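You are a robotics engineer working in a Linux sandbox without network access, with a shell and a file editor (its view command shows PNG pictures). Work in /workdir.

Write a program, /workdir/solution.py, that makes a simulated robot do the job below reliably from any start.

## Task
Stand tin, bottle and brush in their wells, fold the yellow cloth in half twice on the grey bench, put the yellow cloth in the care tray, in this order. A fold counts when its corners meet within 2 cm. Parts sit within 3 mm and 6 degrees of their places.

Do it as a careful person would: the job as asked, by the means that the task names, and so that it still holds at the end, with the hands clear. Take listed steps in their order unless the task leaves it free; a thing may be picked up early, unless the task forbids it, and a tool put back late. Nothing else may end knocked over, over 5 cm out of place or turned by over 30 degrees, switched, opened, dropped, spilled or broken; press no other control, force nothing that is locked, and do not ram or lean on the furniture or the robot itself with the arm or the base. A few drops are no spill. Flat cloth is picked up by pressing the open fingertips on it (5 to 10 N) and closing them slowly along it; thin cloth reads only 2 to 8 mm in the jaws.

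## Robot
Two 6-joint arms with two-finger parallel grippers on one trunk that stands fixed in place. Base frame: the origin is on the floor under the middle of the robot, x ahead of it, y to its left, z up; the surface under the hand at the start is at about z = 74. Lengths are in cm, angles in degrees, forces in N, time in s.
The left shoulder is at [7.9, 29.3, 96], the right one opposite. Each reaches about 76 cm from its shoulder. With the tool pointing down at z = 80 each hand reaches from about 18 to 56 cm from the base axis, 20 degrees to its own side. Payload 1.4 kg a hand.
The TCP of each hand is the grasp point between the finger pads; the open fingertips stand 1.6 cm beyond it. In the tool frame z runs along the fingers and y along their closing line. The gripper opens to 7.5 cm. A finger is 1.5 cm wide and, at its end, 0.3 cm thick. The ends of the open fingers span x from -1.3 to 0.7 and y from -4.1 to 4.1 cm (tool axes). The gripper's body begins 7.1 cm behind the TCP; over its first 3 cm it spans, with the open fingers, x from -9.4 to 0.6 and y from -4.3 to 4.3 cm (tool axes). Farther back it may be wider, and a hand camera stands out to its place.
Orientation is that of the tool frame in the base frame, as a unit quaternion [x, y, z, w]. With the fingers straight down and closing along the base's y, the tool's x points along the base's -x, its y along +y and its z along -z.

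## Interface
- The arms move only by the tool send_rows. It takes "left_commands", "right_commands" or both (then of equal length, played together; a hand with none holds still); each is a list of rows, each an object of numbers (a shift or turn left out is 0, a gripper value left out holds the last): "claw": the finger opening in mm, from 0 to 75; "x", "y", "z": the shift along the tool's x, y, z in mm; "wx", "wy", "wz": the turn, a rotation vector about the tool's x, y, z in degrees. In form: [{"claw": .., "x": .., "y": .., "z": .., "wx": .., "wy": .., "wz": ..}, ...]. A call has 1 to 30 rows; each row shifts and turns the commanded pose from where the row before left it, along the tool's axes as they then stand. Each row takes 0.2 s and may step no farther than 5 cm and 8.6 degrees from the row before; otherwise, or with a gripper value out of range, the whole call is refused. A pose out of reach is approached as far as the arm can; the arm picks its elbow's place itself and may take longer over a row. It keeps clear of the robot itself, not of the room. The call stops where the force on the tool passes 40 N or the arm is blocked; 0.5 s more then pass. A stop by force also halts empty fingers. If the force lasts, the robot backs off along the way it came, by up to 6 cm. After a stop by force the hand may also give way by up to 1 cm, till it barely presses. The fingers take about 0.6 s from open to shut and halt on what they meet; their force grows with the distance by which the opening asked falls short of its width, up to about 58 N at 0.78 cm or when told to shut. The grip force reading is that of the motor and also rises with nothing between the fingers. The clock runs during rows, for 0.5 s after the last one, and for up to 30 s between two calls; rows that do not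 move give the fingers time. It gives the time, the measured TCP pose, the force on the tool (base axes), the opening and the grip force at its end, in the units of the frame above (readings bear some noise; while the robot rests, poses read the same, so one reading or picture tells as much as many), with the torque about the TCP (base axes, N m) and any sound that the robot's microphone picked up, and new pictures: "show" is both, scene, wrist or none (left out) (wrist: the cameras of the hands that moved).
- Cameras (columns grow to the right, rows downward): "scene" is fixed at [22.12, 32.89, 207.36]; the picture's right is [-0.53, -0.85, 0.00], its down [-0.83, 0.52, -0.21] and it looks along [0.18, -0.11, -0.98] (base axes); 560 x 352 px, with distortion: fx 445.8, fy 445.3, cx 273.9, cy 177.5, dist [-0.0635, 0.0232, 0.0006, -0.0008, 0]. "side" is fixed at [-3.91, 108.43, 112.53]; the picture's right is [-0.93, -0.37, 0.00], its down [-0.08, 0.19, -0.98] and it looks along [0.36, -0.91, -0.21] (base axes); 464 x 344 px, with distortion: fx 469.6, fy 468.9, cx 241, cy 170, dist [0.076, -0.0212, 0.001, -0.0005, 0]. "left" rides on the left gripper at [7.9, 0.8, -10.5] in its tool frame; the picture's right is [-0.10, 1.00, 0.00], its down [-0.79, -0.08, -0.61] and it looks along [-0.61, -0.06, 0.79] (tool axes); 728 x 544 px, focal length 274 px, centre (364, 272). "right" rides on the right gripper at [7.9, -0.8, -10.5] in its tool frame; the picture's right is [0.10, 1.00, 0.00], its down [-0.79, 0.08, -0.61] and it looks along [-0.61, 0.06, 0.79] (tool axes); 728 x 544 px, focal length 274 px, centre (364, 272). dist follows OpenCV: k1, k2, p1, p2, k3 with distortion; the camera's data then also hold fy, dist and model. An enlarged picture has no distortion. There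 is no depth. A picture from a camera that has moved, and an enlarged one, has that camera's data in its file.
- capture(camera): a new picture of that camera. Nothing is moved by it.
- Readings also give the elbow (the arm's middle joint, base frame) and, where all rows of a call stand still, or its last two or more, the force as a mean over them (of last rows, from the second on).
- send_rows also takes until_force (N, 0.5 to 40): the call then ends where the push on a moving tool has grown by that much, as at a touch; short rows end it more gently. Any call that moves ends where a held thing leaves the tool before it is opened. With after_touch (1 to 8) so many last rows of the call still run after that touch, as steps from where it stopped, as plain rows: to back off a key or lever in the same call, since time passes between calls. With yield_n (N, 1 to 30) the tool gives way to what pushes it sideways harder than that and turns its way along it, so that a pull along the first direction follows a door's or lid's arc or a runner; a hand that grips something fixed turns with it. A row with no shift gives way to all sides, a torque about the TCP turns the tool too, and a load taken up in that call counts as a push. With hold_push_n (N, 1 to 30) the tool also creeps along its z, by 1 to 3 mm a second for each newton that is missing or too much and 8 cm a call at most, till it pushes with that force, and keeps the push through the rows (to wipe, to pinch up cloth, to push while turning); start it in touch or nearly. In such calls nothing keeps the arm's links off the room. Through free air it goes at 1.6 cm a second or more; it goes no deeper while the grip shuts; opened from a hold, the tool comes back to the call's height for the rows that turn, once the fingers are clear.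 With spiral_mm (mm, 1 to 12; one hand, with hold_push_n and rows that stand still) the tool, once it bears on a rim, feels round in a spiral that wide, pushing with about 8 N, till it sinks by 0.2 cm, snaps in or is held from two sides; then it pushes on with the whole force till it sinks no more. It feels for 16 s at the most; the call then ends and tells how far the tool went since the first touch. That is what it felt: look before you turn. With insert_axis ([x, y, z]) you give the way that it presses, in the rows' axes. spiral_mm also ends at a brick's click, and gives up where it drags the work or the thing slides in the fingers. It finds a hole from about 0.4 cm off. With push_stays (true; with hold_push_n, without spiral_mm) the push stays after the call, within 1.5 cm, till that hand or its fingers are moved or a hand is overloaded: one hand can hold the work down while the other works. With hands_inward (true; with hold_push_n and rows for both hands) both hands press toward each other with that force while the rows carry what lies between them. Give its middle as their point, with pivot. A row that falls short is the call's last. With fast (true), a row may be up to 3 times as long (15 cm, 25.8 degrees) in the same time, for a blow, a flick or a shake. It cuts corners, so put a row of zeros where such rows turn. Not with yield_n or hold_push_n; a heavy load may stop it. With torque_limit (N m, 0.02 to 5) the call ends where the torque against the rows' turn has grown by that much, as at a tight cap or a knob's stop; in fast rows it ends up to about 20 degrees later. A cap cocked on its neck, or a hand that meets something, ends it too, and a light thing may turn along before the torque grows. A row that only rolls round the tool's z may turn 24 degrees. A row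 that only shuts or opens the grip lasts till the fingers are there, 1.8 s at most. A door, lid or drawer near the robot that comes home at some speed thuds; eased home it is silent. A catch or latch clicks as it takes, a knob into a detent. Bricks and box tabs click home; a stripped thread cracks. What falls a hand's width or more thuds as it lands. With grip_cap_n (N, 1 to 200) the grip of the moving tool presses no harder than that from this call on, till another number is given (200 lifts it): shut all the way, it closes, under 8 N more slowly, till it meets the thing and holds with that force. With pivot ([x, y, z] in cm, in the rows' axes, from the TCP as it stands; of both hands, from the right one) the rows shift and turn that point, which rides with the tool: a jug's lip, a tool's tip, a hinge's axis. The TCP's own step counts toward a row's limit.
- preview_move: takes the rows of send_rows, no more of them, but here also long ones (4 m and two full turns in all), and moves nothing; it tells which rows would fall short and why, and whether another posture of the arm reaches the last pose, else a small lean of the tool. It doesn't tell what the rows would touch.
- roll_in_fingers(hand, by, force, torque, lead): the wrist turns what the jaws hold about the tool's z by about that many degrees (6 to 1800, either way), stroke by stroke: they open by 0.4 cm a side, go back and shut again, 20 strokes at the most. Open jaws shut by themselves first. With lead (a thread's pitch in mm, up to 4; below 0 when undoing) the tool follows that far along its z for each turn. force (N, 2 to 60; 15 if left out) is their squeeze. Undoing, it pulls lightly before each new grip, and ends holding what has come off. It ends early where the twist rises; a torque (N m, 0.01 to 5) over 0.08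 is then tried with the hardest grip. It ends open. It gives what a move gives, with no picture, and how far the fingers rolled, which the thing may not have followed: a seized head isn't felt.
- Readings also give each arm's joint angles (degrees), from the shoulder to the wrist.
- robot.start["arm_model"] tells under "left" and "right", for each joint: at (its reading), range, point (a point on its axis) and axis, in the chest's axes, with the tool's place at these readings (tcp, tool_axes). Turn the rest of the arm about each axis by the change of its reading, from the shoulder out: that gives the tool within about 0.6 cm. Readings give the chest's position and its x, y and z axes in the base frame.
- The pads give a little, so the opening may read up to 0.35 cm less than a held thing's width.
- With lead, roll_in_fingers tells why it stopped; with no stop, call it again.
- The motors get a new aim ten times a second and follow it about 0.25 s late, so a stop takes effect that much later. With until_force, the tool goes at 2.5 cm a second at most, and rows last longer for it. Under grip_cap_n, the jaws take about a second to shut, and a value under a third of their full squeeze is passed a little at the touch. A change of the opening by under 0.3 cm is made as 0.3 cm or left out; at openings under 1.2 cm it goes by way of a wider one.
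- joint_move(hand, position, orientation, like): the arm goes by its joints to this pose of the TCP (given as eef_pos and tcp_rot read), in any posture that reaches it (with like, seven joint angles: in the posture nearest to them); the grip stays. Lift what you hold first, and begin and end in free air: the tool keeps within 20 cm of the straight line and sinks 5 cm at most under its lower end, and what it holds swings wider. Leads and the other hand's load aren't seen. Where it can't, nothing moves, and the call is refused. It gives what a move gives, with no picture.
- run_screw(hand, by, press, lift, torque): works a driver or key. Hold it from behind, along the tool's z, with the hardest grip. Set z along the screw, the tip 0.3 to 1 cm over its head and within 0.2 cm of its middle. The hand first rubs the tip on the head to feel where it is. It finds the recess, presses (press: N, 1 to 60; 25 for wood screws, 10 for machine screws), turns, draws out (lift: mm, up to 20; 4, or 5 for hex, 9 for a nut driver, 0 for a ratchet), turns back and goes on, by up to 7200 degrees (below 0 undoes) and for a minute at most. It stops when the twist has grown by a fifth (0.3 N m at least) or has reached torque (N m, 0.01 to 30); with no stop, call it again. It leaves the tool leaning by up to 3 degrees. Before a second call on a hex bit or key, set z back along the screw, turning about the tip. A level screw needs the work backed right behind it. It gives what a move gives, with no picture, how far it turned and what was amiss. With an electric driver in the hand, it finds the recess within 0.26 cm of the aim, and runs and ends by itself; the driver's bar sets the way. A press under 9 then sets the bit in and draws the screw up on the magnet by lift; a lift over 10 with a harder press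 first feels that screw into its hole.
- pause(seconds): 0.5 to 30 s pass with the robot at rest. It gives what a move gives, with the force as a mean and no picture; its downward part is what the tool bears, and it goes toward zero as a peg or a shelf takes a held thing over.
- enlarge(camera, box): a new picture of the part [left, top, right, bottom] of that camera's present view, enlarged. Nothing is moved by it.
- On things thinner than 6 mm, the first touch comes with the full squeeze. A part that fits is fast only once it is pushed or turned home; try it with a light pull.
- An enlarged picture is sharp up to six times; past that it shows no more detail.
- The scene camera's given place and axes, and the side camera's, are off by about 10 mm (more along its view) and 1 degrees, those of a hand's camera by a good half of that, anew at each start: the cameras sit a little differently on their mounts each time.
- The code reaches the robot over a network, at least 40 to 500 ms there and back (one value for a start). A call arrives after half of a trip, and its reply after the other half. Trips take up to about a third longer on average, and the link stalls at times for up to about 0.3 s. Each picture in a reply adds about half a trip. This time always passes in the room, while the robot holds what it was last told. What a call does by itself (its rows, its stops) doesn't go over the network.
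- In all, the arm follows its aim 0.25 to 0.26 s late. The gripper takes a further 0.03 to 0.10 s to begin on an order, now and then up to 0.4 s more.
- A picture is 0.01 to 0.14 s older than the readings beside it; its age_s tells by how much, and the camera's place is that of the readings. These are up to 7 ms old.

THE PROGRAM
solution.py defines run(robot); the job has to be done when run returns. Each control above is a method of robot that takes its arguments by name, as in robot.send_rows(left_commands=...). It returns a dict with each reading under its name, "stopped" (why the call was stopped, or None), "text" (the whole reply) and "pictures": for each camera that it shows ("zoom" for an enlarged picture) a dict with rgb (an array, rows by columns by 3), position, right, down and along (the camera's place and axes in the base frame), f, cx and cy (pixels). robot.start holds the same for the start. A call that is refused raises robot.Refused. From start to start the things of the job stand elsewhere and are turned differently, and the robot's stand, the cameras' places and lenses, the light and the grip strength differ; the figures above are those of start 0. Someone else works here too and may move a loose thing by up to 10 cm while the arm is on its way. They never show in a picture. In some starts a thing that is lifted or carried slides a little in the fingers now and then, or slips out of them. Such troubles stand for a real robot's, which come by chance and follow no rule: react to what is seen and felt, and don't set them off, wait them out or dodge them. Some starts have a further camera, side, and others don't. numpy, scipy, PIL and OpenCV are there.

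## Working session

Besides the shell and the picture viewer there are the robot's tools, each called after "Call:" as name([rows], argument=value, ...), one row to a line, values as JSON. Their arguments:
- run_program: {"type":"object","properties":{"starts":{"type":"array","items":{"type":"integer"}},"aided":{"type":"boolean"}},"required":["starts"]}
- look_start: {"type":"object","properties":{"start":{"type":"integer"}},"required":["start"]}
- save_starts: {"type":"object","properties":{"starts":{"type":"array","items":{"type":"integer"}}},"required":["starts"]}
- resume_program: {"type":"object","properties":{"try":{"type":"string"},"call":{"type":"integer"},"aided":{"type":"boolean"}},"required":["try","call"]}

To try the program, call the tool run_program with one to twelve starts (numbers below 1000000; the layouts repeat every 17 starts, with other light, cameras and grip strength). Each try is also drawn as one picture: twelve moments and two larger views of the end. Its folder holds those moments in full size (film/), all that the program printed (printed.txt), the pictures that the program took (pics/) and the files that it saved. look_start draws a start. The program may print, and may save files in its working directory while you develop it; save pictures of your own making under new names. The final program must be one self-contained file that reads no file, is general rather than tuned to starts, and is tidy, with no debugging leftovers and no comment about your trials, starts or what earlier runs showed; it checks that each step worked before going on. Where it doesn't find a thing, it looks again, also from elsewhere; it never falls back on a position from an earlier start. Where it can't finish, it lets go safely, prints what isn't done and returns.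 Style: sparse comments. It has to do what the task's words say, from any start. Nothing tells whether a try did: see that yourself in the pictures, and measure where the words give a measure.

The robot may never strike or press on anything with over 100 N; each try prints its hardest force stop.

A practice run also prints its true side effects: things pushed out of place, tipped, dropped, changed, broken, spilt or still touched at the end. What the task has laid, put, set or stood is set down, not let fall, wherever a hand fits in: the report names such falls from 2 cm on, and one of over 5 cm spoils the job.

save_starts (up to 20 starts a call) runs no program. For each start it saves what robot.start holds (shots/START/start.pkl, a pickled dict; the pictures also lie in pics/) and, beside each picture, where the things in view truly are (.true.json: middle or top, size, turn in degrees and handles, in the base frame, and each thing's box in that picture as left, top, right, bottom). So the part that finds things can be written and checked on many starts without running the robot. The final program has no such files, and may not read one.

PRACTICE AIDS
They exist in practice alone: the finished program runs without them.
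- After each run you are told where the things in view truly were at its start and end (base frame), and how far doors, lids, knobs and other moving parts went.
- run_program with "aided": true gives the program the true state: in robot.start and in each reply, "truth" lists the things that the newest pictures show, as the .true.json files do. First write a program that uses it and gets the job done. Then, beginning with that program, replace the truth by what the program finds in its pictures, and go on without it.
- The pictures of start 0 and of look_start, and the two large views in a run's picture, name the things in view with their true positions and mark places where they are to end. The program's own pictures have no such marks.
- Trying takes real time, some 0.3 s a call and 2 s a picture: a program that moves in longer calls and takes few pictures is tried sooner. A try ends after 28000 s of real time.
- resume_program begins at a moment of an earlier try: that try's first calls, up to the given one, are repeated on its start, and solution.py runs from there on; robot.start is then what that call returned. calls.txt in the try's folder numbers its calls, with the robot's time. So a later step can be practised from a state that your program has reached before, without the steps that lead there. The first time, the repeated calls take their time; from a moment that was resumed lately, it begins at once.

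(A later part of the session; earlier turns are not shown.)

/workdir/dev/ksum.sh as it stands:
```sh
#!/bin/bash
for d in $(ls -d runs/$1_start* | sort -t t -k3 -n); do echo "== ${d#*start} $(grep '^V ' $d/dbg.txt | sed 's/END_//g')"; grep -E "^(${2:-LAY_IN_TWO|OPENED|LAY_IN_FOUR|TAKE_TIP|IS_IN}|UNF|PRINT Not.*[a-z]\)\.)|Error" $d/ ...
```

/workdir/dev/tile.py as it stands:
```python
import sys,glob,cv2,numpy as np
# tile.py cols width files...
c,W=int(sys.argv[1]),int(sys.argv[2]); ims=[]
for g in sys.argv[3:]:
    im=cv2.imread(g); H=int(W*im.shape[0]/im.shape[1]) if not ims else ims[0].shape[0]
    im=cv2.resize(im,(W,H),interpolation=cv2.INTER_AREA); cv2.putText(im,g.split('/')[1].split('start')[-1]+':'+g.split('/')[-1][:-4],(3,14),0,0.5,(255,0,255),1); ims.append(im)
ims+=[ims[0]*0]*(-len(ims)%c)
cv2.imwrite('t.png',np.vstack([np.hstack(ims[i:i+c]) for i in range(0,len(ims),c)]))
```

View /workdir/t.png

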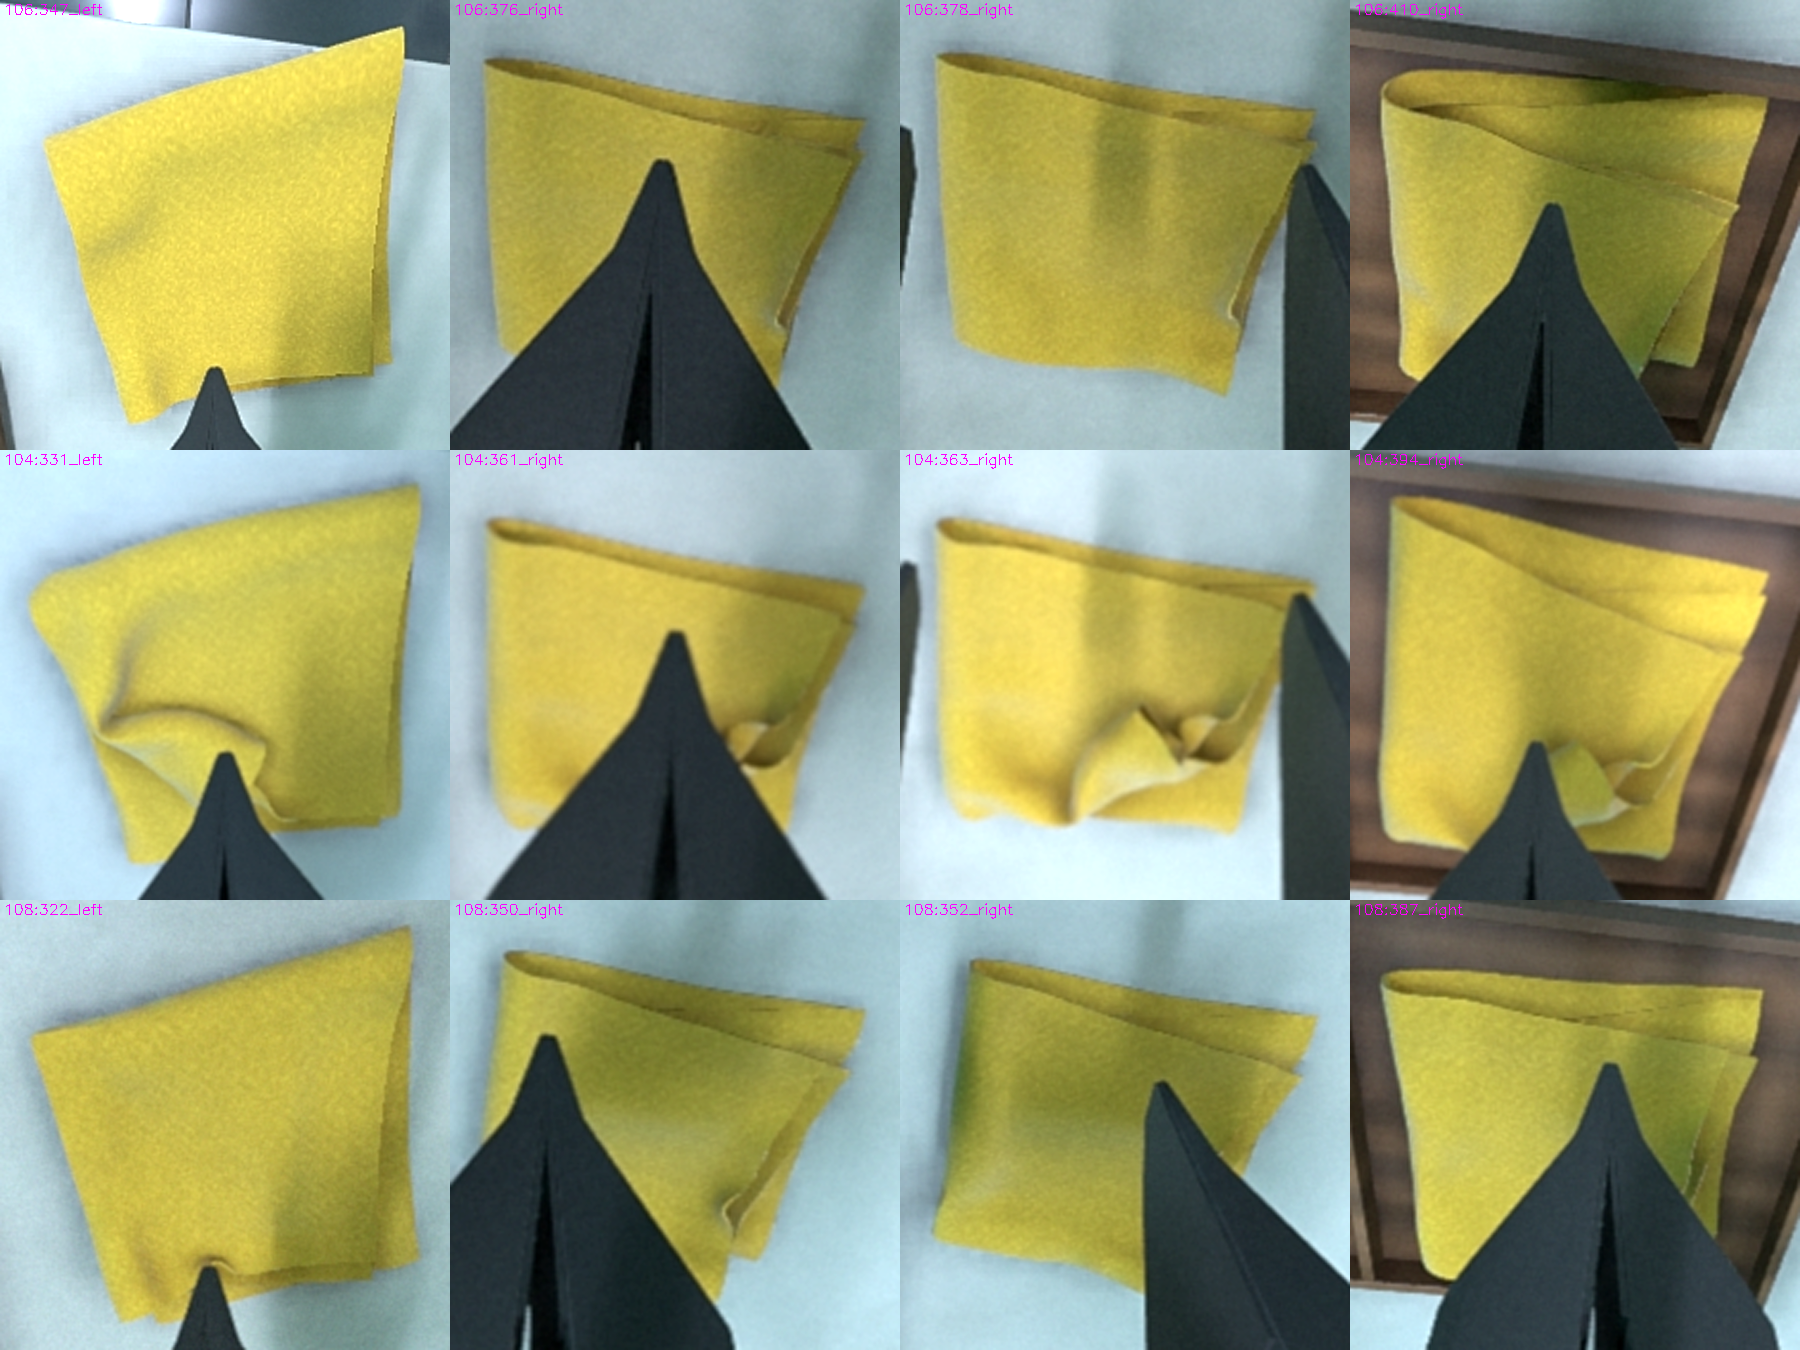

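```bash
cd /workdir; grep -l "def turn_stack" bak/*/i_folding.py; ls -la --time-style=+%H:%M bak | awk '{print $6,$7}' | tr '\n' ';'; echo; ls -t --time-style=+%H:%M -l dev | awk '{print $6,$7}' | head -50 | tr '\n' ';'; echo; for r in $(ls runs | cut -c1-3 | sort -u | tail -32); do n=$(ls -d runs/${r}_* | wc -l); echo "$r n=$n $(ls -ld --time-style=+%H:%M runs/${r}_* | head -1 | awk '{print $6}') tags: $(cat runs/${r}_*/dbg.txt 2>/dev/null | grep -oE '^[A-Z_]{3,}' | sort -u | tr '\n' ' ' | cut -c1-260)"; done; ls runs/073_start102
```

```text
bak/src_o/i_folding.py
bak/src_p/i_folding.py
bak/src_q/i_folding.py
bak/src_r/i_folding.py
bak/src_s/i_folding.py
bak/src_t/i_folding.py
 ;16:08 .;13:47 ..;01:02 src_a;02:22 src_b;03:42 src_c;04:45 src_d;05:37 src_e;06:42 src_f;07:05 src_g;07:54 src_h;08:35 src_i;09:23 src_j;10:44 src_k;11:19 src_l;12:04 src_m;12:27 src_n;13:21 src_o;13:46 src_p;14:11 src_q;14:58 src_r;15:36 src_s;16:08 src_t;
 ;16:32 crop.py;16:09 undef.py;16:03 shot.py;15:50 p3.py;15:41 p3sum.sh;15:38 r1.py;15:27 f1.py;15:26 f2.py;15:23 f3.py;14:58 k3.py;14:58 w1.py;13:21 r5.py;13:21 states.py;12:50 k2.py;12:38 r4.py;11:58 r3.py;11:58 r2.py;11:41 k4.py;11:16 cat.py;11:00 ksum.sh;10:32 r0.py;09:43 t_inner.py;09:24 t_steer.py;08:55 k1.py;08:10 wsum.sh;08:10 dbg.py;08:08 after2.py;07:51 v9.py;07:51 ld2.py;07:23 nop.py;07:05 y4.py;06:42 c1.py;06:42 y2.py;06:17 y3.py;05:46 c2.py;05:32 tile.py;05:24 after.py;05:10 states.sh;04:45 v8.py;04:45 y1.py;04:42 v7.py;04:22 v6.py;03:42 v5.py;03:11 x15.py;03:11 cl8.py;02:56 x16.py;02:44 t25.py;02:44 cl6.py;02:24 x14.py;
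042 n=12 06:52 tags: CLOTH_CORNER FIND_CLOTH FIND_EDGE LANDED LAY_IN_FOUR LAY_IN_TRAY LAY_IN_TWO TAKE_CORNERS TAKE_EDGE UNFINISHED 
043 n=12 07:19 tags: CLOTH_CORNER FIND_CLOTH FIND_EDGE HUNG LANDED LAY_IN_FOUR LAY_IN_TRAY LAY_IN_TWO PULLED TAKE_CORNERS TAKE_EDGE TAKE_END UNFINISHED 
044 n=12 07:25 tags: 
045 n=12 07:44 tags: CARRY CLOTH_CORNER END FIND_CLOTH FIND_EDGE IS_IN_TRAY LAY_IN_FOUR LAY_IN_TWO LOWER_INTO_WELL PICK_UP PRINT PUT_BACK SEE_SHEET SLID SPOT TAKE_CORNERS TAKE_EDGE TRAY_BEHIND TURN_STRIP_OVER 
046 n=12 08:04 tags: CLOTH_CORNER END FIND_CLOTH FIND_EDGE IS_IN_TRAY LAY_IN_FOUR LAY_IN_TWO PRINT SEE_SHEET SHORT STRIP TAKE_CORNERS TAKE_EDGE TURN_STRIP_OVER 
047 n=12 08:23 tags: CLOTH_CORNER END FIND_CLOTH FIND_EDGE HANG IS_IN_TRAY LAY_IN_FOUR LAY_IN_TWO PRINT SEE_SHEET SHORT STRIP TAKE_CORNERS TAKE_EDGE TURN_STRIP_OVER 
048 n=12 08:45 tags: CLOTH_CORNER END FIND_CLOTH FIND_EDGE HANG IS_IN_TRAY LAY_IN_FOUR LAY_IN_TWO PAT PRINT SEE_SHEET SHORT STATE STRIP TAKE_CORNERS TAKE_EDGE TURN_STRIP_OVER 
049 n=12 09:02 tags: CLOTH_CORNER END FIND_CLOTH FIND_EDGE HANG IS_IN_TRAY LAY_IN_FOUR LAY_IN_TWO LIFTED PRINT SEE_SHEET SHORT STATE STRIP TAKE_CORNERS TAKE_EDGE TURNED TURN_STRIP_OVER 
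050 n=12 09:25 tags: FIND_EDGE UNFINISHED 
051 n=12 09:38 tags: CLOTH_CORNER END FIND_CLOTH FIND_EDGE HANG IS_IN_TRAY LAY_IN_FOUR LAY_IN_TWO PRINT SEE_SHEET SHORT STATE STRIP TAKE_CORNERS TAKE_EDGE TAKE_TIP TOWED TURNED TURN_STRIP_OVER 
052 n=12 09:55 tags: CLOTH_CORNER FIND_CLOTH FIND_EDGE HANG LAY_IN_FOUR LAY_IN_TWO SEE_SHEET SHORT STRIP TAKE_CORNERS TAKE_EDGE TRACE TURNED TURN_STRIP_OVER UNFINISHED 
053 n=12 10:22 tags: CLOTH_CORNER END FIND_CLOTH FIND_EDGE HANG IS_IN_TRAY LAY_IN_FOUR LAY_IN_TWO PRINT SEE_SHEET SHORT STATE STRIP TAKE_CORNERS TAKE_EDGE TAKE_TIP TOWED TRACE TURNED TURN_STRIP_OVER 
054 n=1 10:42 tags: CLOTH_CORNER MID OPEN OVER START TAKEN TAKE_EDGE WIPED 
055 n=12 10:55 tags: CLOTH_CORNER END FIND_CLOTH FIND_EDGE IS_IN_TRAY LAY_IN_FOUR LAY_IN_TWO OPENED PRINT SEE_SHEET SHORT STATE STRIP TAKE_CORNERS TAKE_EDGE TAKE_TIP TOWED TURNED 
056 n=12 11:08 tags: CLOTH_CORNER END FIND_CLOTH FIND_EDGE LAY_IN_FOUR LAY_IN_TWO MID OPENED OVER PRINT SEE_SHEET SHORT STATE STRIP TAKE_CORNERS TAKE_EDGE TURNED 
057 n=1 11:14 tags: CLOTH_CORNER LAY_IN_FOUR MID OPENED PAT PATTED START TAKE_EDGE 
058 n=12 11:32 tags: CLOTH_CORNER END FIND_CLOTH FIND_EDGE IS_IN_TRAY LAY_IN_FOUR LAY_IN_TWO OPENED PAT PRINT SEE_SHEET SHORT STATE STRIP TAKE_CORNERS TAKE_END TAKE_TIP TOWED TURNED 
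059 n=12 11:53 tags: CLOTH_CORNER END FIND_CLOTH FIND_EDGE LAY_IN_FOUR LAY_IN_TWO OPENED PRINT SEE_SHEET SHORT SMOOTHED STATE STRIP TAKE_CORNERS TAKE_END TOP TURNED TWIST 
060 n=1 12:01 tags: BRUSH HANG LAID LETGO MIDDLE SHUT START TOP 
061 n=12 12:17 tags: CLOTH_CORNER END FIND_CLOTH FIND_EDGE FOLD_AGAIN HANG IS_IN_TRAY LAID LAY_IN_TWO PAT PRINT SEE_SHEET SHORT SHUT STATE STRIP TAKE_CORNERS TAKE_CREASE TAKE_TIP TOWED TURNED 
062 n=1 12:36 tags: CLOTH_CORNER FOLD_AGAIN HANG LAID LAY_IN_TWO PAT SEE_SHEET SHORT SHUT START STOP TOP TURN_STRIP 
063 n=1 12:46 tags: CLOTH_CORNER FOLD_AGAIN FOLD_OVER LAID PAT SEE_SHEET SHORT SHUT START STATE STOP TAKE_CORNERS TOP TURN_STRIP 
064 n=12 13:11 tags: CLOTH_CORNER END FIND_CLOTH FIND_EDGE FOLD_AGAIN FOLD_OVER IS_IN_TRAY LAID LAY_IN_TWO PAT PRINT SEE_SHEET SHORT SHUT STATE STOP STRIP TAKE_CORNERS TAKE_TIP TOP TOWED TRAYTOP TURNED TURN_STACK TURN_STRIP 
065 n=1 13:24 tags: START UNFINISHED 
066 n=1 13:34 tags: CLOTH_CORNER HANG IS_IN_TRAY LAID LAY_TRAILING PINCHED SEE_SHEET SHUT START STATE TAKE_TIP TOP TOWED TRAYTOP TURN_STACK 
067 n=12 14:03 tags: CLOTH_CORNER END FIND_CLOTH FIND_EDGE FOLD_AGAIN FOLD_OVER HANG IS_IN_TRAY LAID LAY_IN_TWO OPENED PAT PRINT SEE_SHEET SHUT STATE STOP STRIP TAKE_CORNERS TAKE_TIP TOP TOWED TRAYTOP TURNED TURN_STACK TURN_STRIP 
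068 n=12 14:25 tags: CLOTH_CORNER END FIND_CLOTH FIND_EDGE FOLD_AGAIN FOLD_OVER IS_IN_TRAY LAID LAY_IN_TWO OPENED PAT PRINT SEE_SHEET SHORT SHUT SMOOTHED STATE STOP STRIP TAKE_CORNERS TAKE_TIP TOP TOWED TRAYTOP TURNED TURN_STACK TURN_STRIP WIPED 
069 n=12 14:51 tags: CLOTH_CORNER END FIND_CLOTH FIND_EDGE FOLD_AGAIN IS_IN_TRAY LAID LAY_IN_TWO PAT PRINT SEE_SHEET SHUT SMOOTHED STATE STOP STRIP TAKE_CORNERS TAKE_TIP TOP TOWED TRAYTOP TURNED TURN_STACK TURN_STRIP WIPED 
070 n=12 15:14 tags: CLOTH_CORNER END FIND_CLOTH FIND_EDGE FOLD_AGAIN IS_IN_TRAY LAID LAY_IN_TWO PAT PRINT SEE_SHEET SHORT SHUT SMOOTHED SPREAD STATE STOP STRIP TAKE_CORNERS TAKE_TIP TOP TOWED TRAYTOP TURNED TURN_STACK TURN_STRIP WIPED 
071 n=12 15:44 tags: DONE DROP FIND_PART INSPECT LOWER_INTO_WELL PICK_UP RIGHTING_PLAN TRY_TO_SEAT UNFINISHED 
072 n=11 15:58 tags: DONE DROP FIND_PART INSPECT LOWER_INTO_WELL PICK_UP PUT_BACK RIGHTING_PLAN SHORT TRY_TO_SEAT UNFINISHED 
073 n=12 16:31 tags: 
calls.txt
film
film.png
pics
printed.txt
solution.py
```

```bash
cd /workdir && for r in 058 061 064 070; do echo "#### $r"; dev/ksum.sh $r "TOP|TURN_STACK|TAKE_TIP|IS_IN" | cut -c1-105 | awk 'NR<=44' ; done; sed -n '/^def take_tip/,/^def is_in_tray/p' bak/src_l/i_folding.py
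```

```text
#### 058
== 0 V INSET=6.0 PAT_RIDGES=0 YAW=20
TIP False 5.23 hT 1.0 -0.2 0.7 hB -1.1 -1.2 0.5 fT -0.5 0.2 0.2 max 2.3
TIP 0.34 hT 1.0 0.9 0.8 hB -0.9 -0.1 0.7 fT -0.5 0.2 0.2 max 2.1
TRAY False hT 0.6 1.5 0.5 hB -0.7 0.2 1.4 fT -0.6 0.3 0.5 max 2.0 at -7.8 21.6 0.7
PRINT Not done put the cloth in the tray the cloth does not lie within the tray.
== 1 V INSET=7.2 PAT_RIDGES=0 YAW=20
TIP 0.23 hT 3.4 2.1 1.0 hB -8.9 7.5 5.1 fT -0.4 -0.0 0.2 max 14.0
TRAY hT 3.1 1.6 0.4 hB 1.2 1.9 0.5 fT -0.5 -0.1 0.2 max 4.0 at -6.0 14.5 1.0
== 2 V INSET=6.0 PAT_RIDGES=1 YAW=20
TIP 0.2 hT 2.2 0.6 0.7 hB 0.8 0.3 0.9 fT -0.6 -0.5 0.0 max 3.1
TRAY hT 1.6 1.9 1.7 hB -0.1 1.4 1.2 fT -0.4 -0.4 0.0 max 3.5 at -5.8 16.0 1.4
== 3 V INSET=7.2 PAT_RIDGES=1 YAW=20
TIP 0.31 hT 2.9 3.1 0.9 hB -6.8 4.3 0.7 fT -0.4 -0.1 0.2 max 9.8
TRAY False hT 1.9 2.3 2.8 hB -6.5 4.7 0.6 fT -0.7 -0.1 0.2 max 9.0 at -4.0 14.6 1.6
PRINT Not done put the cloth in the tray the cloth does not lie within the tray.
== 4 V INSET=6.0 PAT_RIDGES=0 YAW=0
TIP 0.32 hT -1.6 -0.3 0.3 hB -2.5 -0.4 0.6 fT -0.1 1.4 0.1 max 3.1
TRAY hT -1.9 -0.2 0.7 hB -3.4 -0.4 0.8 fT -0.1 1.3 0.3 max 3.8 at -4.0 15.1 1.2
== 5 V INSET=7.2 PAT_RIDGES=0 YAW=0
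TIP 0.36 hT 1.3 2.3 1.1 hB -0.5 2.3 1.4 fT -0.6 0.1 0.2 max 3.0
TRAY hT 0.9 1.6 1.0 hB -1.0 2.3 1.4 fT -0.7 0.1 0.2 max 2.9 at -4.4 16.0 1.4
== 6 V INSET=6.0 PAT_RIDGES=1 YAW=0
PRINT Not done put the cloth in the tray the cloth was not seen lying as it should.
== 7 V INSET=7.2 PAT_RIDGES=1 YAW=0
TIP False 5.26 hT 1.8 0.5 0.3 hB 0.5 0.3 0.7 fT -0.5 0.1 0.2 max 2.3
TIP 0.41 hT 2.0 0.4 0.4 hB 0.7 0.5 0.7 fT -0.5 0.1 0.2 max 2.5
TRAY hT 1.7 0.9 0.7 hB 0.2 0.8 0.8 fT -0.5 0.1 0.2 max 2.4 at -7.0 15.0 1.1
== 9 V INSET=6.0 PAT_RIDGES=0 YAW=35
TIP 0.46 hT 1.2 0.1 1.2 hB -0.4 0.7 1.1 fT -0.2 -0.1 0.1 max 1.8
TRAY hT 1.2 0.2 1.1 hB -0.8 0.1 1.3 fT -0.0 -0.2 0.2 max 2.0 at -5.9 15.6 1.3
== 12 V INSET=7.2 PAT_RIDGES=0 YAW=35
TIP 0.3 hT 2.7 1.0 0.8 hB 1.6 0.5 1.0 fT -0.5 -0.6 0.0 max 3.7
TRAY hT 2.9 1.3 0.8 hB 1.7 0.8 1.0 fT -0.0 -0.3 0.1 max 3.4 at -6.8 15.0 1.2
== 14 V INSET=6.0 PAT_RIDGES=1 YAW=35
TIP 0.42 hT 2.0 0.0 0.6 hB -6.2 2.4 1.2 fT -0.8 -0.5 0.1 max 8.6
TRAY hT 1.8 0.6 0.4 hB -0.4 -1.3 1.2 fT -0.6 -0.0 0.2 max 3.0 at -4.4 15.7 1.2
== 16 V INSET=7.2 PAT_RIDGES=1 YAW=35
TIP 0.22 hT 2.0 0.6 1.1 hB -6.5 5.0 0.4 fT -0.4 -0.6 0.0 max 9.6
TRAY hT 2.9 0.5 0.7 hB 0.7 0.5 1.0 fT 0.3 -0.6 0.1 max 3.0 at -7.7 12.6 1.1
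#### 061
== 0 V CARRY=tip PAT_RIDGES=0 BRUSH=steep
TIP False 5.23 RB 2.2 2.9 -0.9 LB 1.4 0.7 -0.6 LT 3.3 1.2 0.0 max 3.7
TIP False 5.18 RB 2.2 2.9 -0.9 LB 1.4 0.7 -0.6 LT 3.3 1.2 0.0 max 3.7
TIP False 5.23 RB 2.2 2.9 -0.9 LB 1.4 0.7 -0.6 LT 3.3 1.2 0.0 max 3.7
PRINT Not done put the cloth in the tray the folded cloth could not be picked up.
== 1 V CARRY=tow PAT_RIDGES=1 BRUSH=steep
TRAY RB 4.1 4.2 -0.4 LB 2.1 1.3 -0.4 LT 1.6 0.4 -0.2 max 5.9 at -6.9 13.6 0.8
== 2 V CARRY=hang PAT_RIDGES=0 BRUSH=steep
TRAY RB 2.0 2.5 -0.9 LB 3.1 0.2 -0.5 LT 1.4 -3.0 -0.5 max 5.5 at -7.8 14.5 1.1
== 3 V CARRY=tip PAT_RIDGES=1 BRUSH=steep
TIP False 5.21 RB 4.3 1.3 0.0 LB 0.4 -0.0 0.2 LT 1.2 0.9 0.6 max 4.5
TIP 0.45 RB 4.1 1.9 0.0 LB 0.3 -0.0 0.2 LT 0.9 0.9 0.6 max 4.5
TRAY False RB 3.1 2.8 0.0 LB 1.0 -0.6 0.2 LT 1.5 0.5 0.5 max 4.2 at -8.0 11.3 0.9
PRINT Not done put the cloth in the tray the cloth does not lie within the tray.
== 4 V CARRY=tow PAT_RIDGES=0 BRUSH=steep
PRINT Not done fold the cloth a second time put the cloth in the tray the cloth was not seen lying as it 
== 5 V CARRY=hang PAT_RIDGES=1 BRUSH=steep
TRAY RB 4.8 2.5 -0.6 LB 1.9 -0.4 -0.4 LT 2.3 -0.6 0.0 max 5.4 at -5.4 13.8 1.1
== 6 V CARRY=tip PAT_RIDGES=0 BRUSH=flat
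PRINT Not done fold the cloth a second time put the cloth in the tray the cloth was not seen lying as it 
== 7 V CARRY=tow PAT_RIDGES=1 BRUSH=flat
TRAY RB 0.5 1.1 0.1 LB 2.9 4.1 0.0 LT 3.6 3.7 0.2 max 5.2 at -7.0 11.5 0.8
== 9 V CARRY=hang PAT_RIDGES=0 BRUSH=flat
TRAY RB 5.8 3.4 -0.7 LB 2.8 2.4 -0.8 LT 1.9 1.3 -0.4 max 6.8 at -5.2 14.0 1.0
== 12 V CARRY=tip PAT_RIDGES=1 BRUSH=flat
TIP 0.33 RB 3.8 4.3 -0.2 LB 1.4 1.9 -0.2 LT 2.1 0.9 1.5 max 5.7
TRAY RB 5.4 3.8 -1.0 LB 3.4 1.0 -1.0 LT 4.0 0.2 0.8 max 6.7 at -6.6 14.3 1.4
== 14 V CARRY=tow PAT_RIDGES=0 BRUSH=flat
TRAY RB 1.9 2.4 -1.9 LB 3.5 0.3 -1.5 LT 4.6 -0.6 -1.3 max 4.8 at -6.9 14.2 1.4
== 16 V CARRY=hang PAT_RIDGES=1 BRUSH=flat
TRAY RB 1.1 1.9 0.0 LB 1.5 2.0 0.1 LT -0.2 1.0 0.1 max 2.5 at -4.7 13.6 0.8
#### 064
== 0 V ASIDE=0.0 ARC=5 DEPTH=2.6 STACK_TURN=-90
TOP LT -0.6 -0.0 0.2 RT -1.2 0.1 0.7 RB -3.2 -0.5 1.0 max 3.4
TURN_STACK LT 0.1 0.5 0.2 RT 0.4 1.2 0.6 RB 0.1 3.2 0.9 max 3.3
PRINT Not done put the cloth in the tray the cloth was not seen lying as it should.
== 1 V ASIDE=0.8 ARC=5 DEPTH=2.6 STACK_TURN=-90
TOP LT 0.8 -0.7 0.0 RT 1.2 -0.4 1.3 RB -7.6 -11.7 1.5 max 14.3
TURN_STACK LT -0.4 -0.9 0.0 RT -0.5 -1.9 1.3 RB -13.4 4.7 1.9 max 14.5
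TIP 0.33 LT -0.1 -0.9 -0.7 RT -1.2 -2.8 1.0 RB -5.6 6.3 -3.4 max 11.0
TRAY None LT -0.9 -0.5 -0.8 RT -1.2 -1.8 0.5 RB -5.2 12.1 1.1 max 14.5 at 5.1 3.6 1.7
== 2 V ASIDE=0.0 ARC=7.5 DEPTH=2.6 STACK_TURN=90
TOP LT -1.4 0.5 0.0 RT 0.1 0.4 0.9 RB -8.9 -13.0 1.4 max 16.1
TURN_STACK LT -1.1 -1.0 0.0 RT -0.8 0.2 0.9 RB 6.9 -14.1 1.1 max 16.2
TIP 0.37 LT -1.3 -0.7 0.0 RT -0.1 0.5 0.8 RB 1.2 -14.7 3.6 max 15.5
TRAY None False LT -0.4 -0.5 0.1 RT 1.0 0.5 2.1 RB 4.1 -15.6 1.8 max 16.4 at -1.7 13.4 1.7
PRINT Not done put the cloth in the tray the cloth does not lie within the tray.
== 3 V ASIDE=0.8 ARC=7.5 DEPTH=2.6 STACK_TURN=-90
TOP LT 0.4 -0.1 0.1 RT -0.8 -0.4 0.6 RB -1.3 -2.0 0.8 max 2.6
TURN_STACK LT -0.3 -0.4 0.1 RT -0.6 0.8 0.7 RB -2.4 1.4 0.7 max 2.9
TIP 0.25 LT -3.7 -1.0 3.6 RT -2.7 1.6 4.9 RB -3.8 2.1 4.4 max 6.2
TRAY None False LT 18.9 -13.8 -1.7 RT 18.5 -9.6 -1.7 RB 16.9 -8.9 -1.2 max 23.4 at 2.4 9.1 1.2
PRINT Not done put the cloth in the tray the cloth does not lie within the tray.
== 4 V ASIDE=0.0 ARC=5 DEPTH=3.4 STACK_TURN=-90
TOP LT -0.1 -0.6 0.2 RT -0.8 -0.2 0.8 RB -2.8 -0.8 2.1 max 3.6
TURN_STACK LT -0.6 0.1 0.2 RT -0.3 0.6 0.6 RB -1.3 2.7 2.1 max 3.6
TIP 0.24 LT -4.8 1.6 3.7 RT -4.8 1.5 7.0 RB -7.6 6.2 0.6 max 9.9
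TRAY None False LT 15.2 -18.3 -0.6 RT 17.9 -18.2 0.8 RB 17.9 -12.9 1.8 max 25.6 at 4.8 7.1 1.8
PRINT Not done put the cloth in the tray the cloth does not lie within the tray.
== 5 V ASIDE=0.8 ARC=5 DEPTH=3.4 STACK_TURN=90
TOP LT 0.7 -0.4 0.1 RT -0.8 -2.0 0.8 RB -1.6 -3.0 3.3 max 4.7
TURN_STACK LT 0.7 0.2 0.1 RT 0.9 -2.1 1.0 RB 1.4 -3.2 3.5 max 4.9
TIP 0.32 LT 0.7 0.2 0.1 RT 1.7 -1.4 0.8 RB 2.3 -1.9 2.7 max 4.0
TRAY None LT 0.9 -0.0 0.2 RT 2.5 -1.2 0.6 RB 2.3 -2.4 2.7 max 4.3 at -3.3 15.4 1.6
== 6 V ASIDE=0.0 ARC=7.5 DEPTH=3.4 STACK_TURN=-90
TOP LT -0.2 -0.2 0.2 RT -0.1 -0.5 1.8 RB -2.5 -1.2 2.2 max 3.5
TURN_STACK LT -0.2 0.3 0.2 RT -0.8 -0.1 1.8 RB -1.1 2.6 2.2 max 3.6
TIP 0.41 LT -4.8 0.8 4.1 RT -4.8 0.9 7.1 RB -4.6 1.6 7.4 max 8.9
TRAY None False LT 17.7 -14.0 -1.8 RT 19.1 -13.9 0.7 RB 19.0 -11.7 -0.1 max 23.6 at 4.1 7.5 2.2
PRINT Not done put the cloth in the tray the cloth does not lie within the tray.
== 7 V ASIDE=0.8 ARC=7.5 DEPTH=3.4 STACK_TURN=-90
TOP LT 0.1 -0.7 0.2 RT -0.2 -0.4 1.1 RB -6.5 -12.3 1.2 max 13.9
TURN_STACK LT -0.8 -0.0 0.2 RT -1.7 -0.5 1.7 RB -10.3 9.7 1.1 max 14.2
TIP 0.41 LT -0.1 -0.3 0.8 RT 0.1 -0.4 3.4 RB -4.9 6.0 -3.0 max 10.3
TRAY None LT -1.0 0.1 0.1 RT -0.2 -1.0 2.7 RB -6.4 10.1 0.9 max 12.9 at 5.4 3.7 1.6
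== 9 V ASIDE=0.0 ARC=5 DEPTH=3.0 STACK_TURN=90
#### 070
== 17 V INSET=5.4 STROKES=(0, 2.5)
TOP LT -0.1 0.4 0.2 RT 1.6 0.5 0.6 RB 1.4 0.5 0.8 max 1.8
TURN_STACK LT -0.4 0.1 0.2 RT 0.4 1.7 0.5 RB 0.2 1.4 0.8 max 1.8
TIP 0.45 LT -0.4 0.1 0.2 RT 0.2 1.6 0.5 RB 0.2 1.3 0.8 max 1.7
TRAY None LT -0.2 0.0 0.2 RT 0.5 1.2 0.6 RB 0.6 1.0 1.0 max 1.5 at -9.0 12.0 1.1
== 18 V INSET=7.5 STROKES=(0, 2.5)
TOP LT -0.1 0.5 0.2 RT 2.1 0.4 0.5 RB 1.0 0.5 0.8 max 2.2
TURN_STACK LT -0.5 0.1 0.2 RT 0.5 2.1 0.5 RB -0.1 1.1 0.8 max 2.3
TIP 0.32 LT -0.5 0.1 0.2 RT 0.6 2.1 0.6 RB 0.1 0.9 0.8 max 2.3
TRAY None LT -0.3 0.4 0.1 RT 1.3 2.1 0.9 RB 0.9 0.9 0.9 max 2.6 at -7.6 15.3 1.2
== 19 V INSET=9.7 STROKES=(0, 2.5)
PRINT Not done fold the cloth a second time put the cloth in the tray the cloth was not seen lying as it 
== 20 V INSET=5.4 STROKES=(2.5,)
TOP LT -0.1 0.4 0.2 RT 1.3 0.9 0.9 RB 0.6 0.7 1.0 max 1.8
TURN_STACK LT -0.5 0.1 0.2 RT -0.3 1.6 0.9 RB -0.4 0.8 1.0 max 1.9
TIP False 3.81 LT -0.4 0.1 0.2 RT -0.1 1.6 0.9 RB -0.2 0.8 1.0 max 1.8
TIP 0.24 LT -0.4 0.0 0.2 RT -0.4 1.6 0.9 RB -0.5 0.8 1.0 max 1.9
TRAY None LT -0.5 0.1 0.2 RT -0.7 1.5 0.9 RB -1.0 0.4 1.2 max 1.9 at -9.3 12.3 1.3
== 21 V INSET=7.5 STROKES=(2.5,)
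TOP LT 0.5 0.2 0.1 RT 1.0 1.1 0.5 RB 0.6 0.8 0.6 max 1.6
TURN_STACK LT 0.0 0.4 0.1 RT -0.6 1.3 0.5 RB -0.5 0.8 0.6 max 1.5
TIP 0.36 LT 0.1 0.4 0.1 RT -0.2 1.3 0.9 RB 0.2 0.5 0.9 max 1.6
TRAY None LT 0.3 0.5 0.1 RT 0.4 0.7 0.8 RB 0.6 -0.1 0.9 max 1.1 at -4.5 16.0 1.2
== 22 V INSET=9.7 STROKES=(2.5,)
PRINT Not done fold the cloth a second time put the cloth in the tray the cloth could not be folded a sec
== 23 V INSET=5.4 STROKES=(0, 2.5)
TOP LT 0.1 -0.1 0.1 RT 0.7 -0.5 0.7 RB -0.5 -0.7 0.9 max 1.2
TURN_STACK LT 0.1 -0.0 0.2 RT 0.7 0.2 0.8 RB 0.4 -0.9 1.2 max 1.6
TIP 0.44 LT 0.1 0.1 0.1 RT 1.4 0.3 0.7 RB 1.4 -1.0 1.1 max 2.0
TRAY None LT 0.4 -0.1 0.2 RT 1.8 0.1 0.7 RB 2.4 -1.0 1.2 max 2.9 at -7.4 12.8 1.2
== 24 V INSET=7.5 STROKES=(0, 2.5)
TOP LT 0.1 -0.2 0.2 RT 0.7 0.5 0.5 RB 0.1 0.6 0.7 max 1.0
TURN_STACK LT 0.2 0.0 0.2 RT -0.2 0.8 0.4 RB -0.5 0.4 0.7 max 0.9
TIP 0.35 LT 0.3 0.0 0.2 RT -0.1 0.9 0.5 RB -0.4 0.4 0.8 max 1.0
TRAY None LT 0.8 0.1 0.2 RT 0.6 0.2 0.5 RB 0.4 -0.2 0.8 max 0.9 at -8.3 13.9 1.1
== 26 V INSET=9.7 STROKES=(0, 2.5)
PRINT Not done fold the cloth a second time put the cloth in the tray the cloth could not be folded a sec
== 29 V INSET=5.4 STROKES=(2.5,)
TOP LT 0.1 0.7 0.2 RT 1.3 1.8 0.5 RB 0.1 1.1 0.8 max 2.3
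TURN_STACK LT -0.6 0.4 0.2 RT -1.0 2.0 0.5 RB -1.0 0.6 0.8 max 2.3
TIP 0.35 LT -0.5 0.4 0.1 RT -0.8 2.0 0.4 RB -0.9 0.5 0.8 max 2.2
TRAY None LT -0.3 0.3 0.2 RT -0.2 1.8 0.7 RB -0.6 0.3 1.0 max 1.9 at -4.6 14.9 1.2
== 31 V INSET=7.5 STROKES=(2.5,)
TOP LT -0.7 0.9 0.1 RT 1.3 1.1 0.6 RB 0.4 1.0 1.1 max 2.1
def take_tip(rig, arm, stack):
    """Pinches up the corner of the stack in which its creases meet. Returns whether it is held."""
    corner, inward = stack.corners[2], -unit(stack.right + stack.far)

    def scoop():
        return scoop_pose(arm, corner, inward, bearing(inward) - 90, TIP_DEPTH, THICK, range(0, 41, 5))

    hover(rig, {arm: scoop()}, 4, TIP_DEPTH + 0.7)
    rig.settle([arm], 0.2, 0.7, 2)
    corner = cloth_corner(rig.look(arm), corner, -inward, 3.5, 0.3)
    if corner is None:
        return False
    press = Press(rig, {arm: scoop()}, TIP_FORCE)
    press.shut({arm: inward}, 0.7 * LEAD)
    press.rise(2.5)
    if arm.opening < CLOTH_HELD:
        let_cloth_go(rig, {arm: inward})
        return False
    return True


def lay_in_tray(rig, stack):
    """Tows the stack by its folded corner over the tray's rim, and lays it down in the bay."""
    arm = rig.right
    park(rig, rig.left)
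    for attempt in range(3):
        stack = see_sheet(rig, arm, stack.middle, stack.length, stack.width, ahead=bearing(stack.far))
        if (take_tip(rig, arm, stack) if PINCH == "tip" else
                take_edge(rig, arm, stack.corners[2], -stack.far, -stack.right, 3.0, CREASE_DEPTH, THICK, 12, -1)):
            break
    else:
        raise Unfinished("the folded cloth could not be picked up")
    change = flat(*apply(rig.tray, np.r_[CLOTH_BAY, 0])[:2], bearing(rig.tray[:3, 0])) @ inverse(flat(*stack.middle[:2], bearing(stack.far)))
    start, rotation = on_bench(tip_of(arm.pose)), change[:3, :3] @ pointing(bearing(arm.pose[:3, 1]) - 90, 10)
    way = unit(rig.tray[:3, 0] - rig.tray[:3, 1])
    end = apply(change, start) + 0.5 * way + TRAY_FLOOR * UP
    last = turn([0, 0, CURVE]) @ way
    rig.move({arm: [raised(arm, shifted(arm.pose, 0.5 * way), 4.5)]}, step=1.0, rest=0)
    path = [(13, TOW_HEIGHT), (4, 4.2), (1.5, 3.2), (0, 1.8)]
    if TOW_HEIGHT > 14:
        rig.move({arm: [carried(arm, rotation, start - back * way + height * UP) for back, height in ((3, 11), (12, 20), (13, 24))]}, step=1.2, rest=0)
        path, last = [(17, 24), (17, 19), (15.5, 16), (8, 10)] + path[1:], way
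    rig.move({arm: [carried(arm, rotation, end - back * last + height * UP) for back, height in path]}, step=1.2)
    rig.settle([arm], 0.2, 1.0, 2)
    rig.grip([arm], [1.5, 2.5, 3, 3])
    rig.move({arm: [raised(arm, shifted(arm.pose, 0.5 * way), 14)]}, step=1.2)


def is_in_tray(rig):
```

```bash
cd /workdir && P=runs/073_start113/pics; python3 dev/tile.py 4 480 $P/{173,176,180,183,186,190,193,196}_left.png; cat src/c_tray.py src/b_pictures.py
```

```text
# ---------------------------------------------------------------- the tray

TRAY_HALF, TRAY_TOP, TRAY_FLOOR, WELL_WALL, DIVIDER = (10.5, 18.0), 2.4, 0.6, 0.49, -3.3
TIN_WELL, BOTTLE_WELL, BRUSH_WELL, CLOTH_BAY = (5.71, -10.53), (-4.0, -14.03), (-4.0, -7.41), (0.0, 7.2)
TO_BROWN, TO_PALE = (1.0, -1.0, 0.0), (-0.25, 0.35, 0.35)


def tray_edges(eye):
    model = [wall_outline(rectangle(TRAY_HALF, 0.8), 0, TRAY_TOP, eye, TO_PALE)]
    for outside in (0, 1):
        wall = outside * WELL_WALL
        for (points, normals), top in ((circle(2.89 + wall, 40, TIN_WELL), 1.33),
                                       (circle(1.68 + wall, 28, BOTTLE_WELL), 1.5),
                                       (rectangle((4.62 + wall, 1.72 + wall), 0.6, BRUSH_WELL), 1.3)):
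            model.append(wall_outline((points, normals * (2 * outside - 1)), TRAY_FLOOR, top, eye, TO_BROWN))
    return np.concatenate(model)


def beyond_tray(tray, places):
    """How far places lie outside the tray's outline."""
    return (np.abs((places[..., :2] - tray[:2, 3]) @ tray[:2, :2]) - TRAY_HALF).max(-1)


def tray_pattern():
    """Points on and around the tray, with the weights of brown and of green at each."""
    grid = np.mgrid[-12.5:12.6:1.0, -20.5:20.6:1.0].reshape(2, -1).T
    inside = (np.abs(grid) < TRAY_HALF).all(1)
    rims = np.concatenate([circle(3.15, 20, TIN_WELL)[0], circle(1.95, 12, BOTTLE_WELL)[0],
                           rectangle((4.85, 1.95), 1.0, BRUSH_WELL)[0]])
    points = np.r_[np.c_[grid, np.full(len(grid), 1.5)], np.c_[rims, np.full(len(rims), 1.3)]]
    return (points, np.r_[np.where(inside, 1.0, -3.0), np.zeros(len(rims))],
            np.r_[np.zeros(len(grid)), np.full(len(rims), 2.0)])


def tray_merit(view):
    """A function that tells how well a pose of the tray suits the colours in the view."""
    points, brown_weight, green_weight = tray_pattern()
    brown, green = is_brown(view.rgb), is_green(view.rgb)

    def merit(pose):
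        pixels = view.pixels(points, pose)
        seen = view.shows(pixels)
        column, row = np.rint(pixels[seen]).astype(int).T
        return brown_weight[seen] @ brown[row, column] + green_weight[seen] @ green[row, column]

    return merit


def align_tray(view, guess, pivot, doubt):
    """A rough pose of the tray, by a narrowing search around the guess."""
    merit, best = tray_merit(view), np.zeros(6)
    scatter = np.random.default_rng(0).normal(size=(5, 400, 6)) * doubt
    for scale, changes in zip((1.0, 0.6, 0.35, 0.2, 0.12), scatter):
        best = max(best + scale * np.r_[np.zeros((1, 6)), changes],
                   key=lambda change: merit(guess @ about(pivot, change)) - 2 * norm(change / doubt) ** 2)
    return guess @ about(pivot, best)


def search_tray(view):
    """The tray's rough pose, from a view of the whole bench."""
    plan = Plan(view, (15, -65), (85, 45), BENCH + 1.5, 0.5)
    brown = (is_brown(plan.rgb) & plan.seen).astype(np.float32)
    grid = np.moveaxis(np.mgrid[-24:24.1:0.5, -24:24.1:0.5], 0, -1)
    poses = []
    for yaw in range(-90, 90, 3):
        beyond = (np.abs(grid @ turn([0, 0, yaw])[:2, :2]) - TRAY_HALF).max(-1)
        pattern = np.where(beyond < 0, 1, np.where(beyond < 2.5, -2, 0)).astype(np.float32)
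        match = cv2.filter2D(brown, -1, pattern, borderType=cv2.BORDER_CONSTANT)
        place = plan.place(*np.unravel_index(match.argmax(), match.shape))
        poses += [flat(*place, yaw), flat(*place, yaw + 180)]
    return max(poses, key=tray_merit(view))


# ---------------------------------------------------------------- pictures

class View:
    """An undistorted picture, its colours scaled so that the bench is white, and its camera's pose."""

    def __init__(self, picture, pose):
        rgb = cv2.GaussianBlur(np.asarray(picture["rgb"], np.float32), (0, 0), 0.8)
        self.rgb = rgb / self.white(rgb)
        self.focal, self.centre = picture["f"], np.array([picture["cx"], picture["cy"]])
        self.size = np.array(rgb.shape[1::-1])
        self.pose = pose
        self.hidden = np.zeros(rgb.shape[:2], np.uint8)

    @staticmethod
    def white(rgb):
        pixels = rgb[::4, ::4].reshape(-1, 3)
        pale = pixels[pixels.min(1) > 0.68 * pixels.max(1)]
        if len(pale) < 50:
            return np.float32(np.percentile(pixels, 90))
        level = pale.mean(1)
        return np.median(pale[level >= 0.7 * np.percentile(level, 97)], 0)

    def pixels(self, points, pose=None):
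        """Where points lie in the picture; with a pose they are given in that frame."""
        to_camera = inverse(self.pose) if pose is None else inverse(self.pose) @ pose
        local = apply(to_camera, points)
        return local[..., :2] / np.maximum(local[..., 2:], 0.5) * self.focal + self.centre

    def on_level(self, pixels, z):
        pixels = np.asarray(pixels, float)
        rays = np.concatenate([(pixels - self.centre) / self.focal, np.ones(pixels.shape[:-1] + (1,))], -1)
        rays = rays @ self.pose[:3, :3].T
        return self.pose[:3, 3] + rays * (z - self.pose[2, 3]) / rays[..., 2:]

    def shows(self, pixels):
        inside = ((pixels > 1) & (pixels < self.size - 2)).all(-1)
        index = np.clip(np.rint(pixels), 0, self.size - 1).astype(int)
        return inside & (self.hidden[index[..., 1], index[..., 0]] == 0)

    def colours(self, pixels):
        where = [pixels[..., 1], pixels[..., 0]]
        return np.stack([map_coordinates(self.rgb[..., k], where, order=1, mode="nearest") for k in range(3)], -1)

    def hide(self, points, pose):
        corners = np.clip(self.pixels(points, pose), -4000, 4000).astype(np.int32)
        cv2.fillConvexPoly(self.hidden, cv2.convexHull(corners), 1)


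class Plan:
    """A view redrawn as seen from above; rows run along x and columns along y."""

    def __init__(self, view, low, high, z=BENCH, cell=0.2):
        self.low, self.cell = np.array(low, float), cell
        x, y = np.meshgrid(np.arange(low[0], high[0], cell), np.arange(low[1], high[1], cell), indexing="ij")
        self.places = np.stack([x, y], -1)
        pixels = view.pixels(np.stack([x, y, np.full_like(x, z)], -1))
        self.rgb, self.seen = view.colours(pixels), view.shows(pixels)

    def place(self, row, column):
        return self.low + self.cell * np.stack([row, column], -1)


def is_brown(rgb):
    red, green, blue = np.moveaxis(rgb, -1, 0)
    return (red > 1.17 * green) & (blue > 0.62 * green) & (green < 0.75)


def is_green(rgb):
    red, green, _ = np.moveaxis(rgb, -1, 0)
    return (green > 1.2 * red) & (green < 0.8)


def is_yellow(rgb):
    red, green, blue = np.moveaxis(rgb, -1, 0)
    return (blue < 0.76 * green) & (red > 0.95 * green) & (green - blue > 1.7 * (red - green)) & (green > 0.25)


def edges(points, along, outward, contrast):
    """Rows of edge points: place, direction, outward side, and how the colour rises outward."""
    parts = np.broadcast_arrays(*(np.asarray(a, float) for a in (points, along, outward, contrast)))
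    return np.concatenate(parts, -1)


def find_edges(view, pose, model, reach):
    """Looks across each model edge for the nearest strong step in colour."""
    points, along, outward, contrast = np.split(model, 4, axis=1)
    pixels = view.pixels(points, pose)
    normal = unit(view.pixels(points + 0.01 * along, pose) - pixels)[:, ::-1] * [1, -1]
    normal *= np.sign(((view.pixels(points + 0.01 * outward, pose) - pixels) * normal).sum(1))[:, None]
    steps = np.arange(-reach - 0.5, reach + 0.6, 0.5)
    line = pixels[:, None] + normal[:, None] * steps[None, :, None]
    slope = np.gradient(view.colours(line), axis=1) * 2
    signed = np.einsum("nsc,nc->ns", slope, contrast)
    strength = np.where(contrast.any(1)[:, None], signed, np.linalg.norm(slope, axis=2) / 2)
    peak = (strength[:, 1:-1] >= strength[:, :-2]) & (strength[:, 1:-1] >= strength[:, 2:])
    merit = np.where(peak & view.shows(line)[:, 1:-1], strength[:, 1:-1], 0) / (1 + (steps[1:-1] / reach) ** 2)
    rows, best = np.arange(len(points)), merit.argmax(1) + 1
    before, top, after = (strength[rows, best + k] for k in (-1, 0, 1))
    offset = steps[best] + np.clip(0.25 * (before - after) / np.minimum(before - 2 * top + after, -1e-9), -0.5, 0.5)
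    seen = view.shows(pixels)
    return pixels + normal * offset[:, None], normal, seen & (merit.max(1) > 0) & (top > 0.015), seen


class Fit:
    """A model's pose, refined until its edges lie on those of the picture."""

    def __init__(self, view, guess, model_from, doubt, reaches, pivot=np.zeros(3)):
        """model_from(eye) gives the edges seen from that place in the model's frame. doubt is the
        guess's uncertainty, as a turn about the pivot and a shift, both in the model's frame."""
        change, prior = np.zeros(6), np.diag(1 / np.asarray(doubt, float) ** 2)
        for reach in reaches:
            pose = guess @ about(pivot, change)
            model = model_from(apply(inverse(pose), view.pose[:3, 3]))
            found, normal, usable, seen = find_edges(view, pose, model, reach)
            points, found, normal = model[usable, :3], found[usable], normal[usable]

            def misses(values):
                return ((view.pixels(points, guess @ about(pivot, values)) - found) * normal).sum(1)

            for scale in (reach / 2, reach / 3, reach / 4, reach / 5):
                miss = misses(change)
                slopes = np.array([(misses(change + 1e-3 * axis) - miss) / 1e-3 for axis in np.eye(6)]).T
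                weight = 1 / (1 + (miss / scale) ** 2) ** 2 / max(scale, 1.0) ** 2
                self.information = slopes.T @ (slopes * weight[:, None])
                change = change - np.linalg.solve(self.information + prior, slopes.T @ (miss * weight) + prior @ change)
        self.pose, self.change = guess @ about(pivot, change), change
        self.hits = int((np.abs(misses(change)) < 0.35 * reaches[-1]).sum())
        self.share = self.hits / max(int(seen.sum()), 1)


def circle(radius, count, middle=(0, 0)):
    normals = heading(np.arange(count) * 360 / count).T
    return normals * radius + middle, normals


def rectangle(half, spacing, middle=(0, 0)):
    points, normals = [], []
    for axis in (0, 1):
        run = np.linspace(-1, 1, int(2 * half[1 - axis] / spacing) + 2)[1:-1] * half[1 - axis]
        for sign in (-1, 1):
            normal = sign * np.eye(2)[axis]
            points.append(normal * half[axis] + run[:, None] * np.eye(2)[1 - axis] + middle)
            normals.append(np.tile(normal, (len(run), 1)))
    return np.concatenate(points), np.concatenate(normals)


def level_edges(shape, z, contrast):
    points, normals = shape
    zero = np.zeros(len(points))
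    return edges(np.c_[points, zero + z], np.c_[-normals[:, 1], normals[:, 0], zero], np.c_[normals, zero], contrast)


def faces(shape, eye):
    return ((eye[:2] - shape[0]) * shape[1]).sum(1) > 0


def wall_outline(shape, foot, top, eye, contrast):
    """An upright wall's outline: its foot where it faces the eye, else its top."""
    return level_edges(shape, np.where(faces(shape, eye), foot, top), contrast)
```

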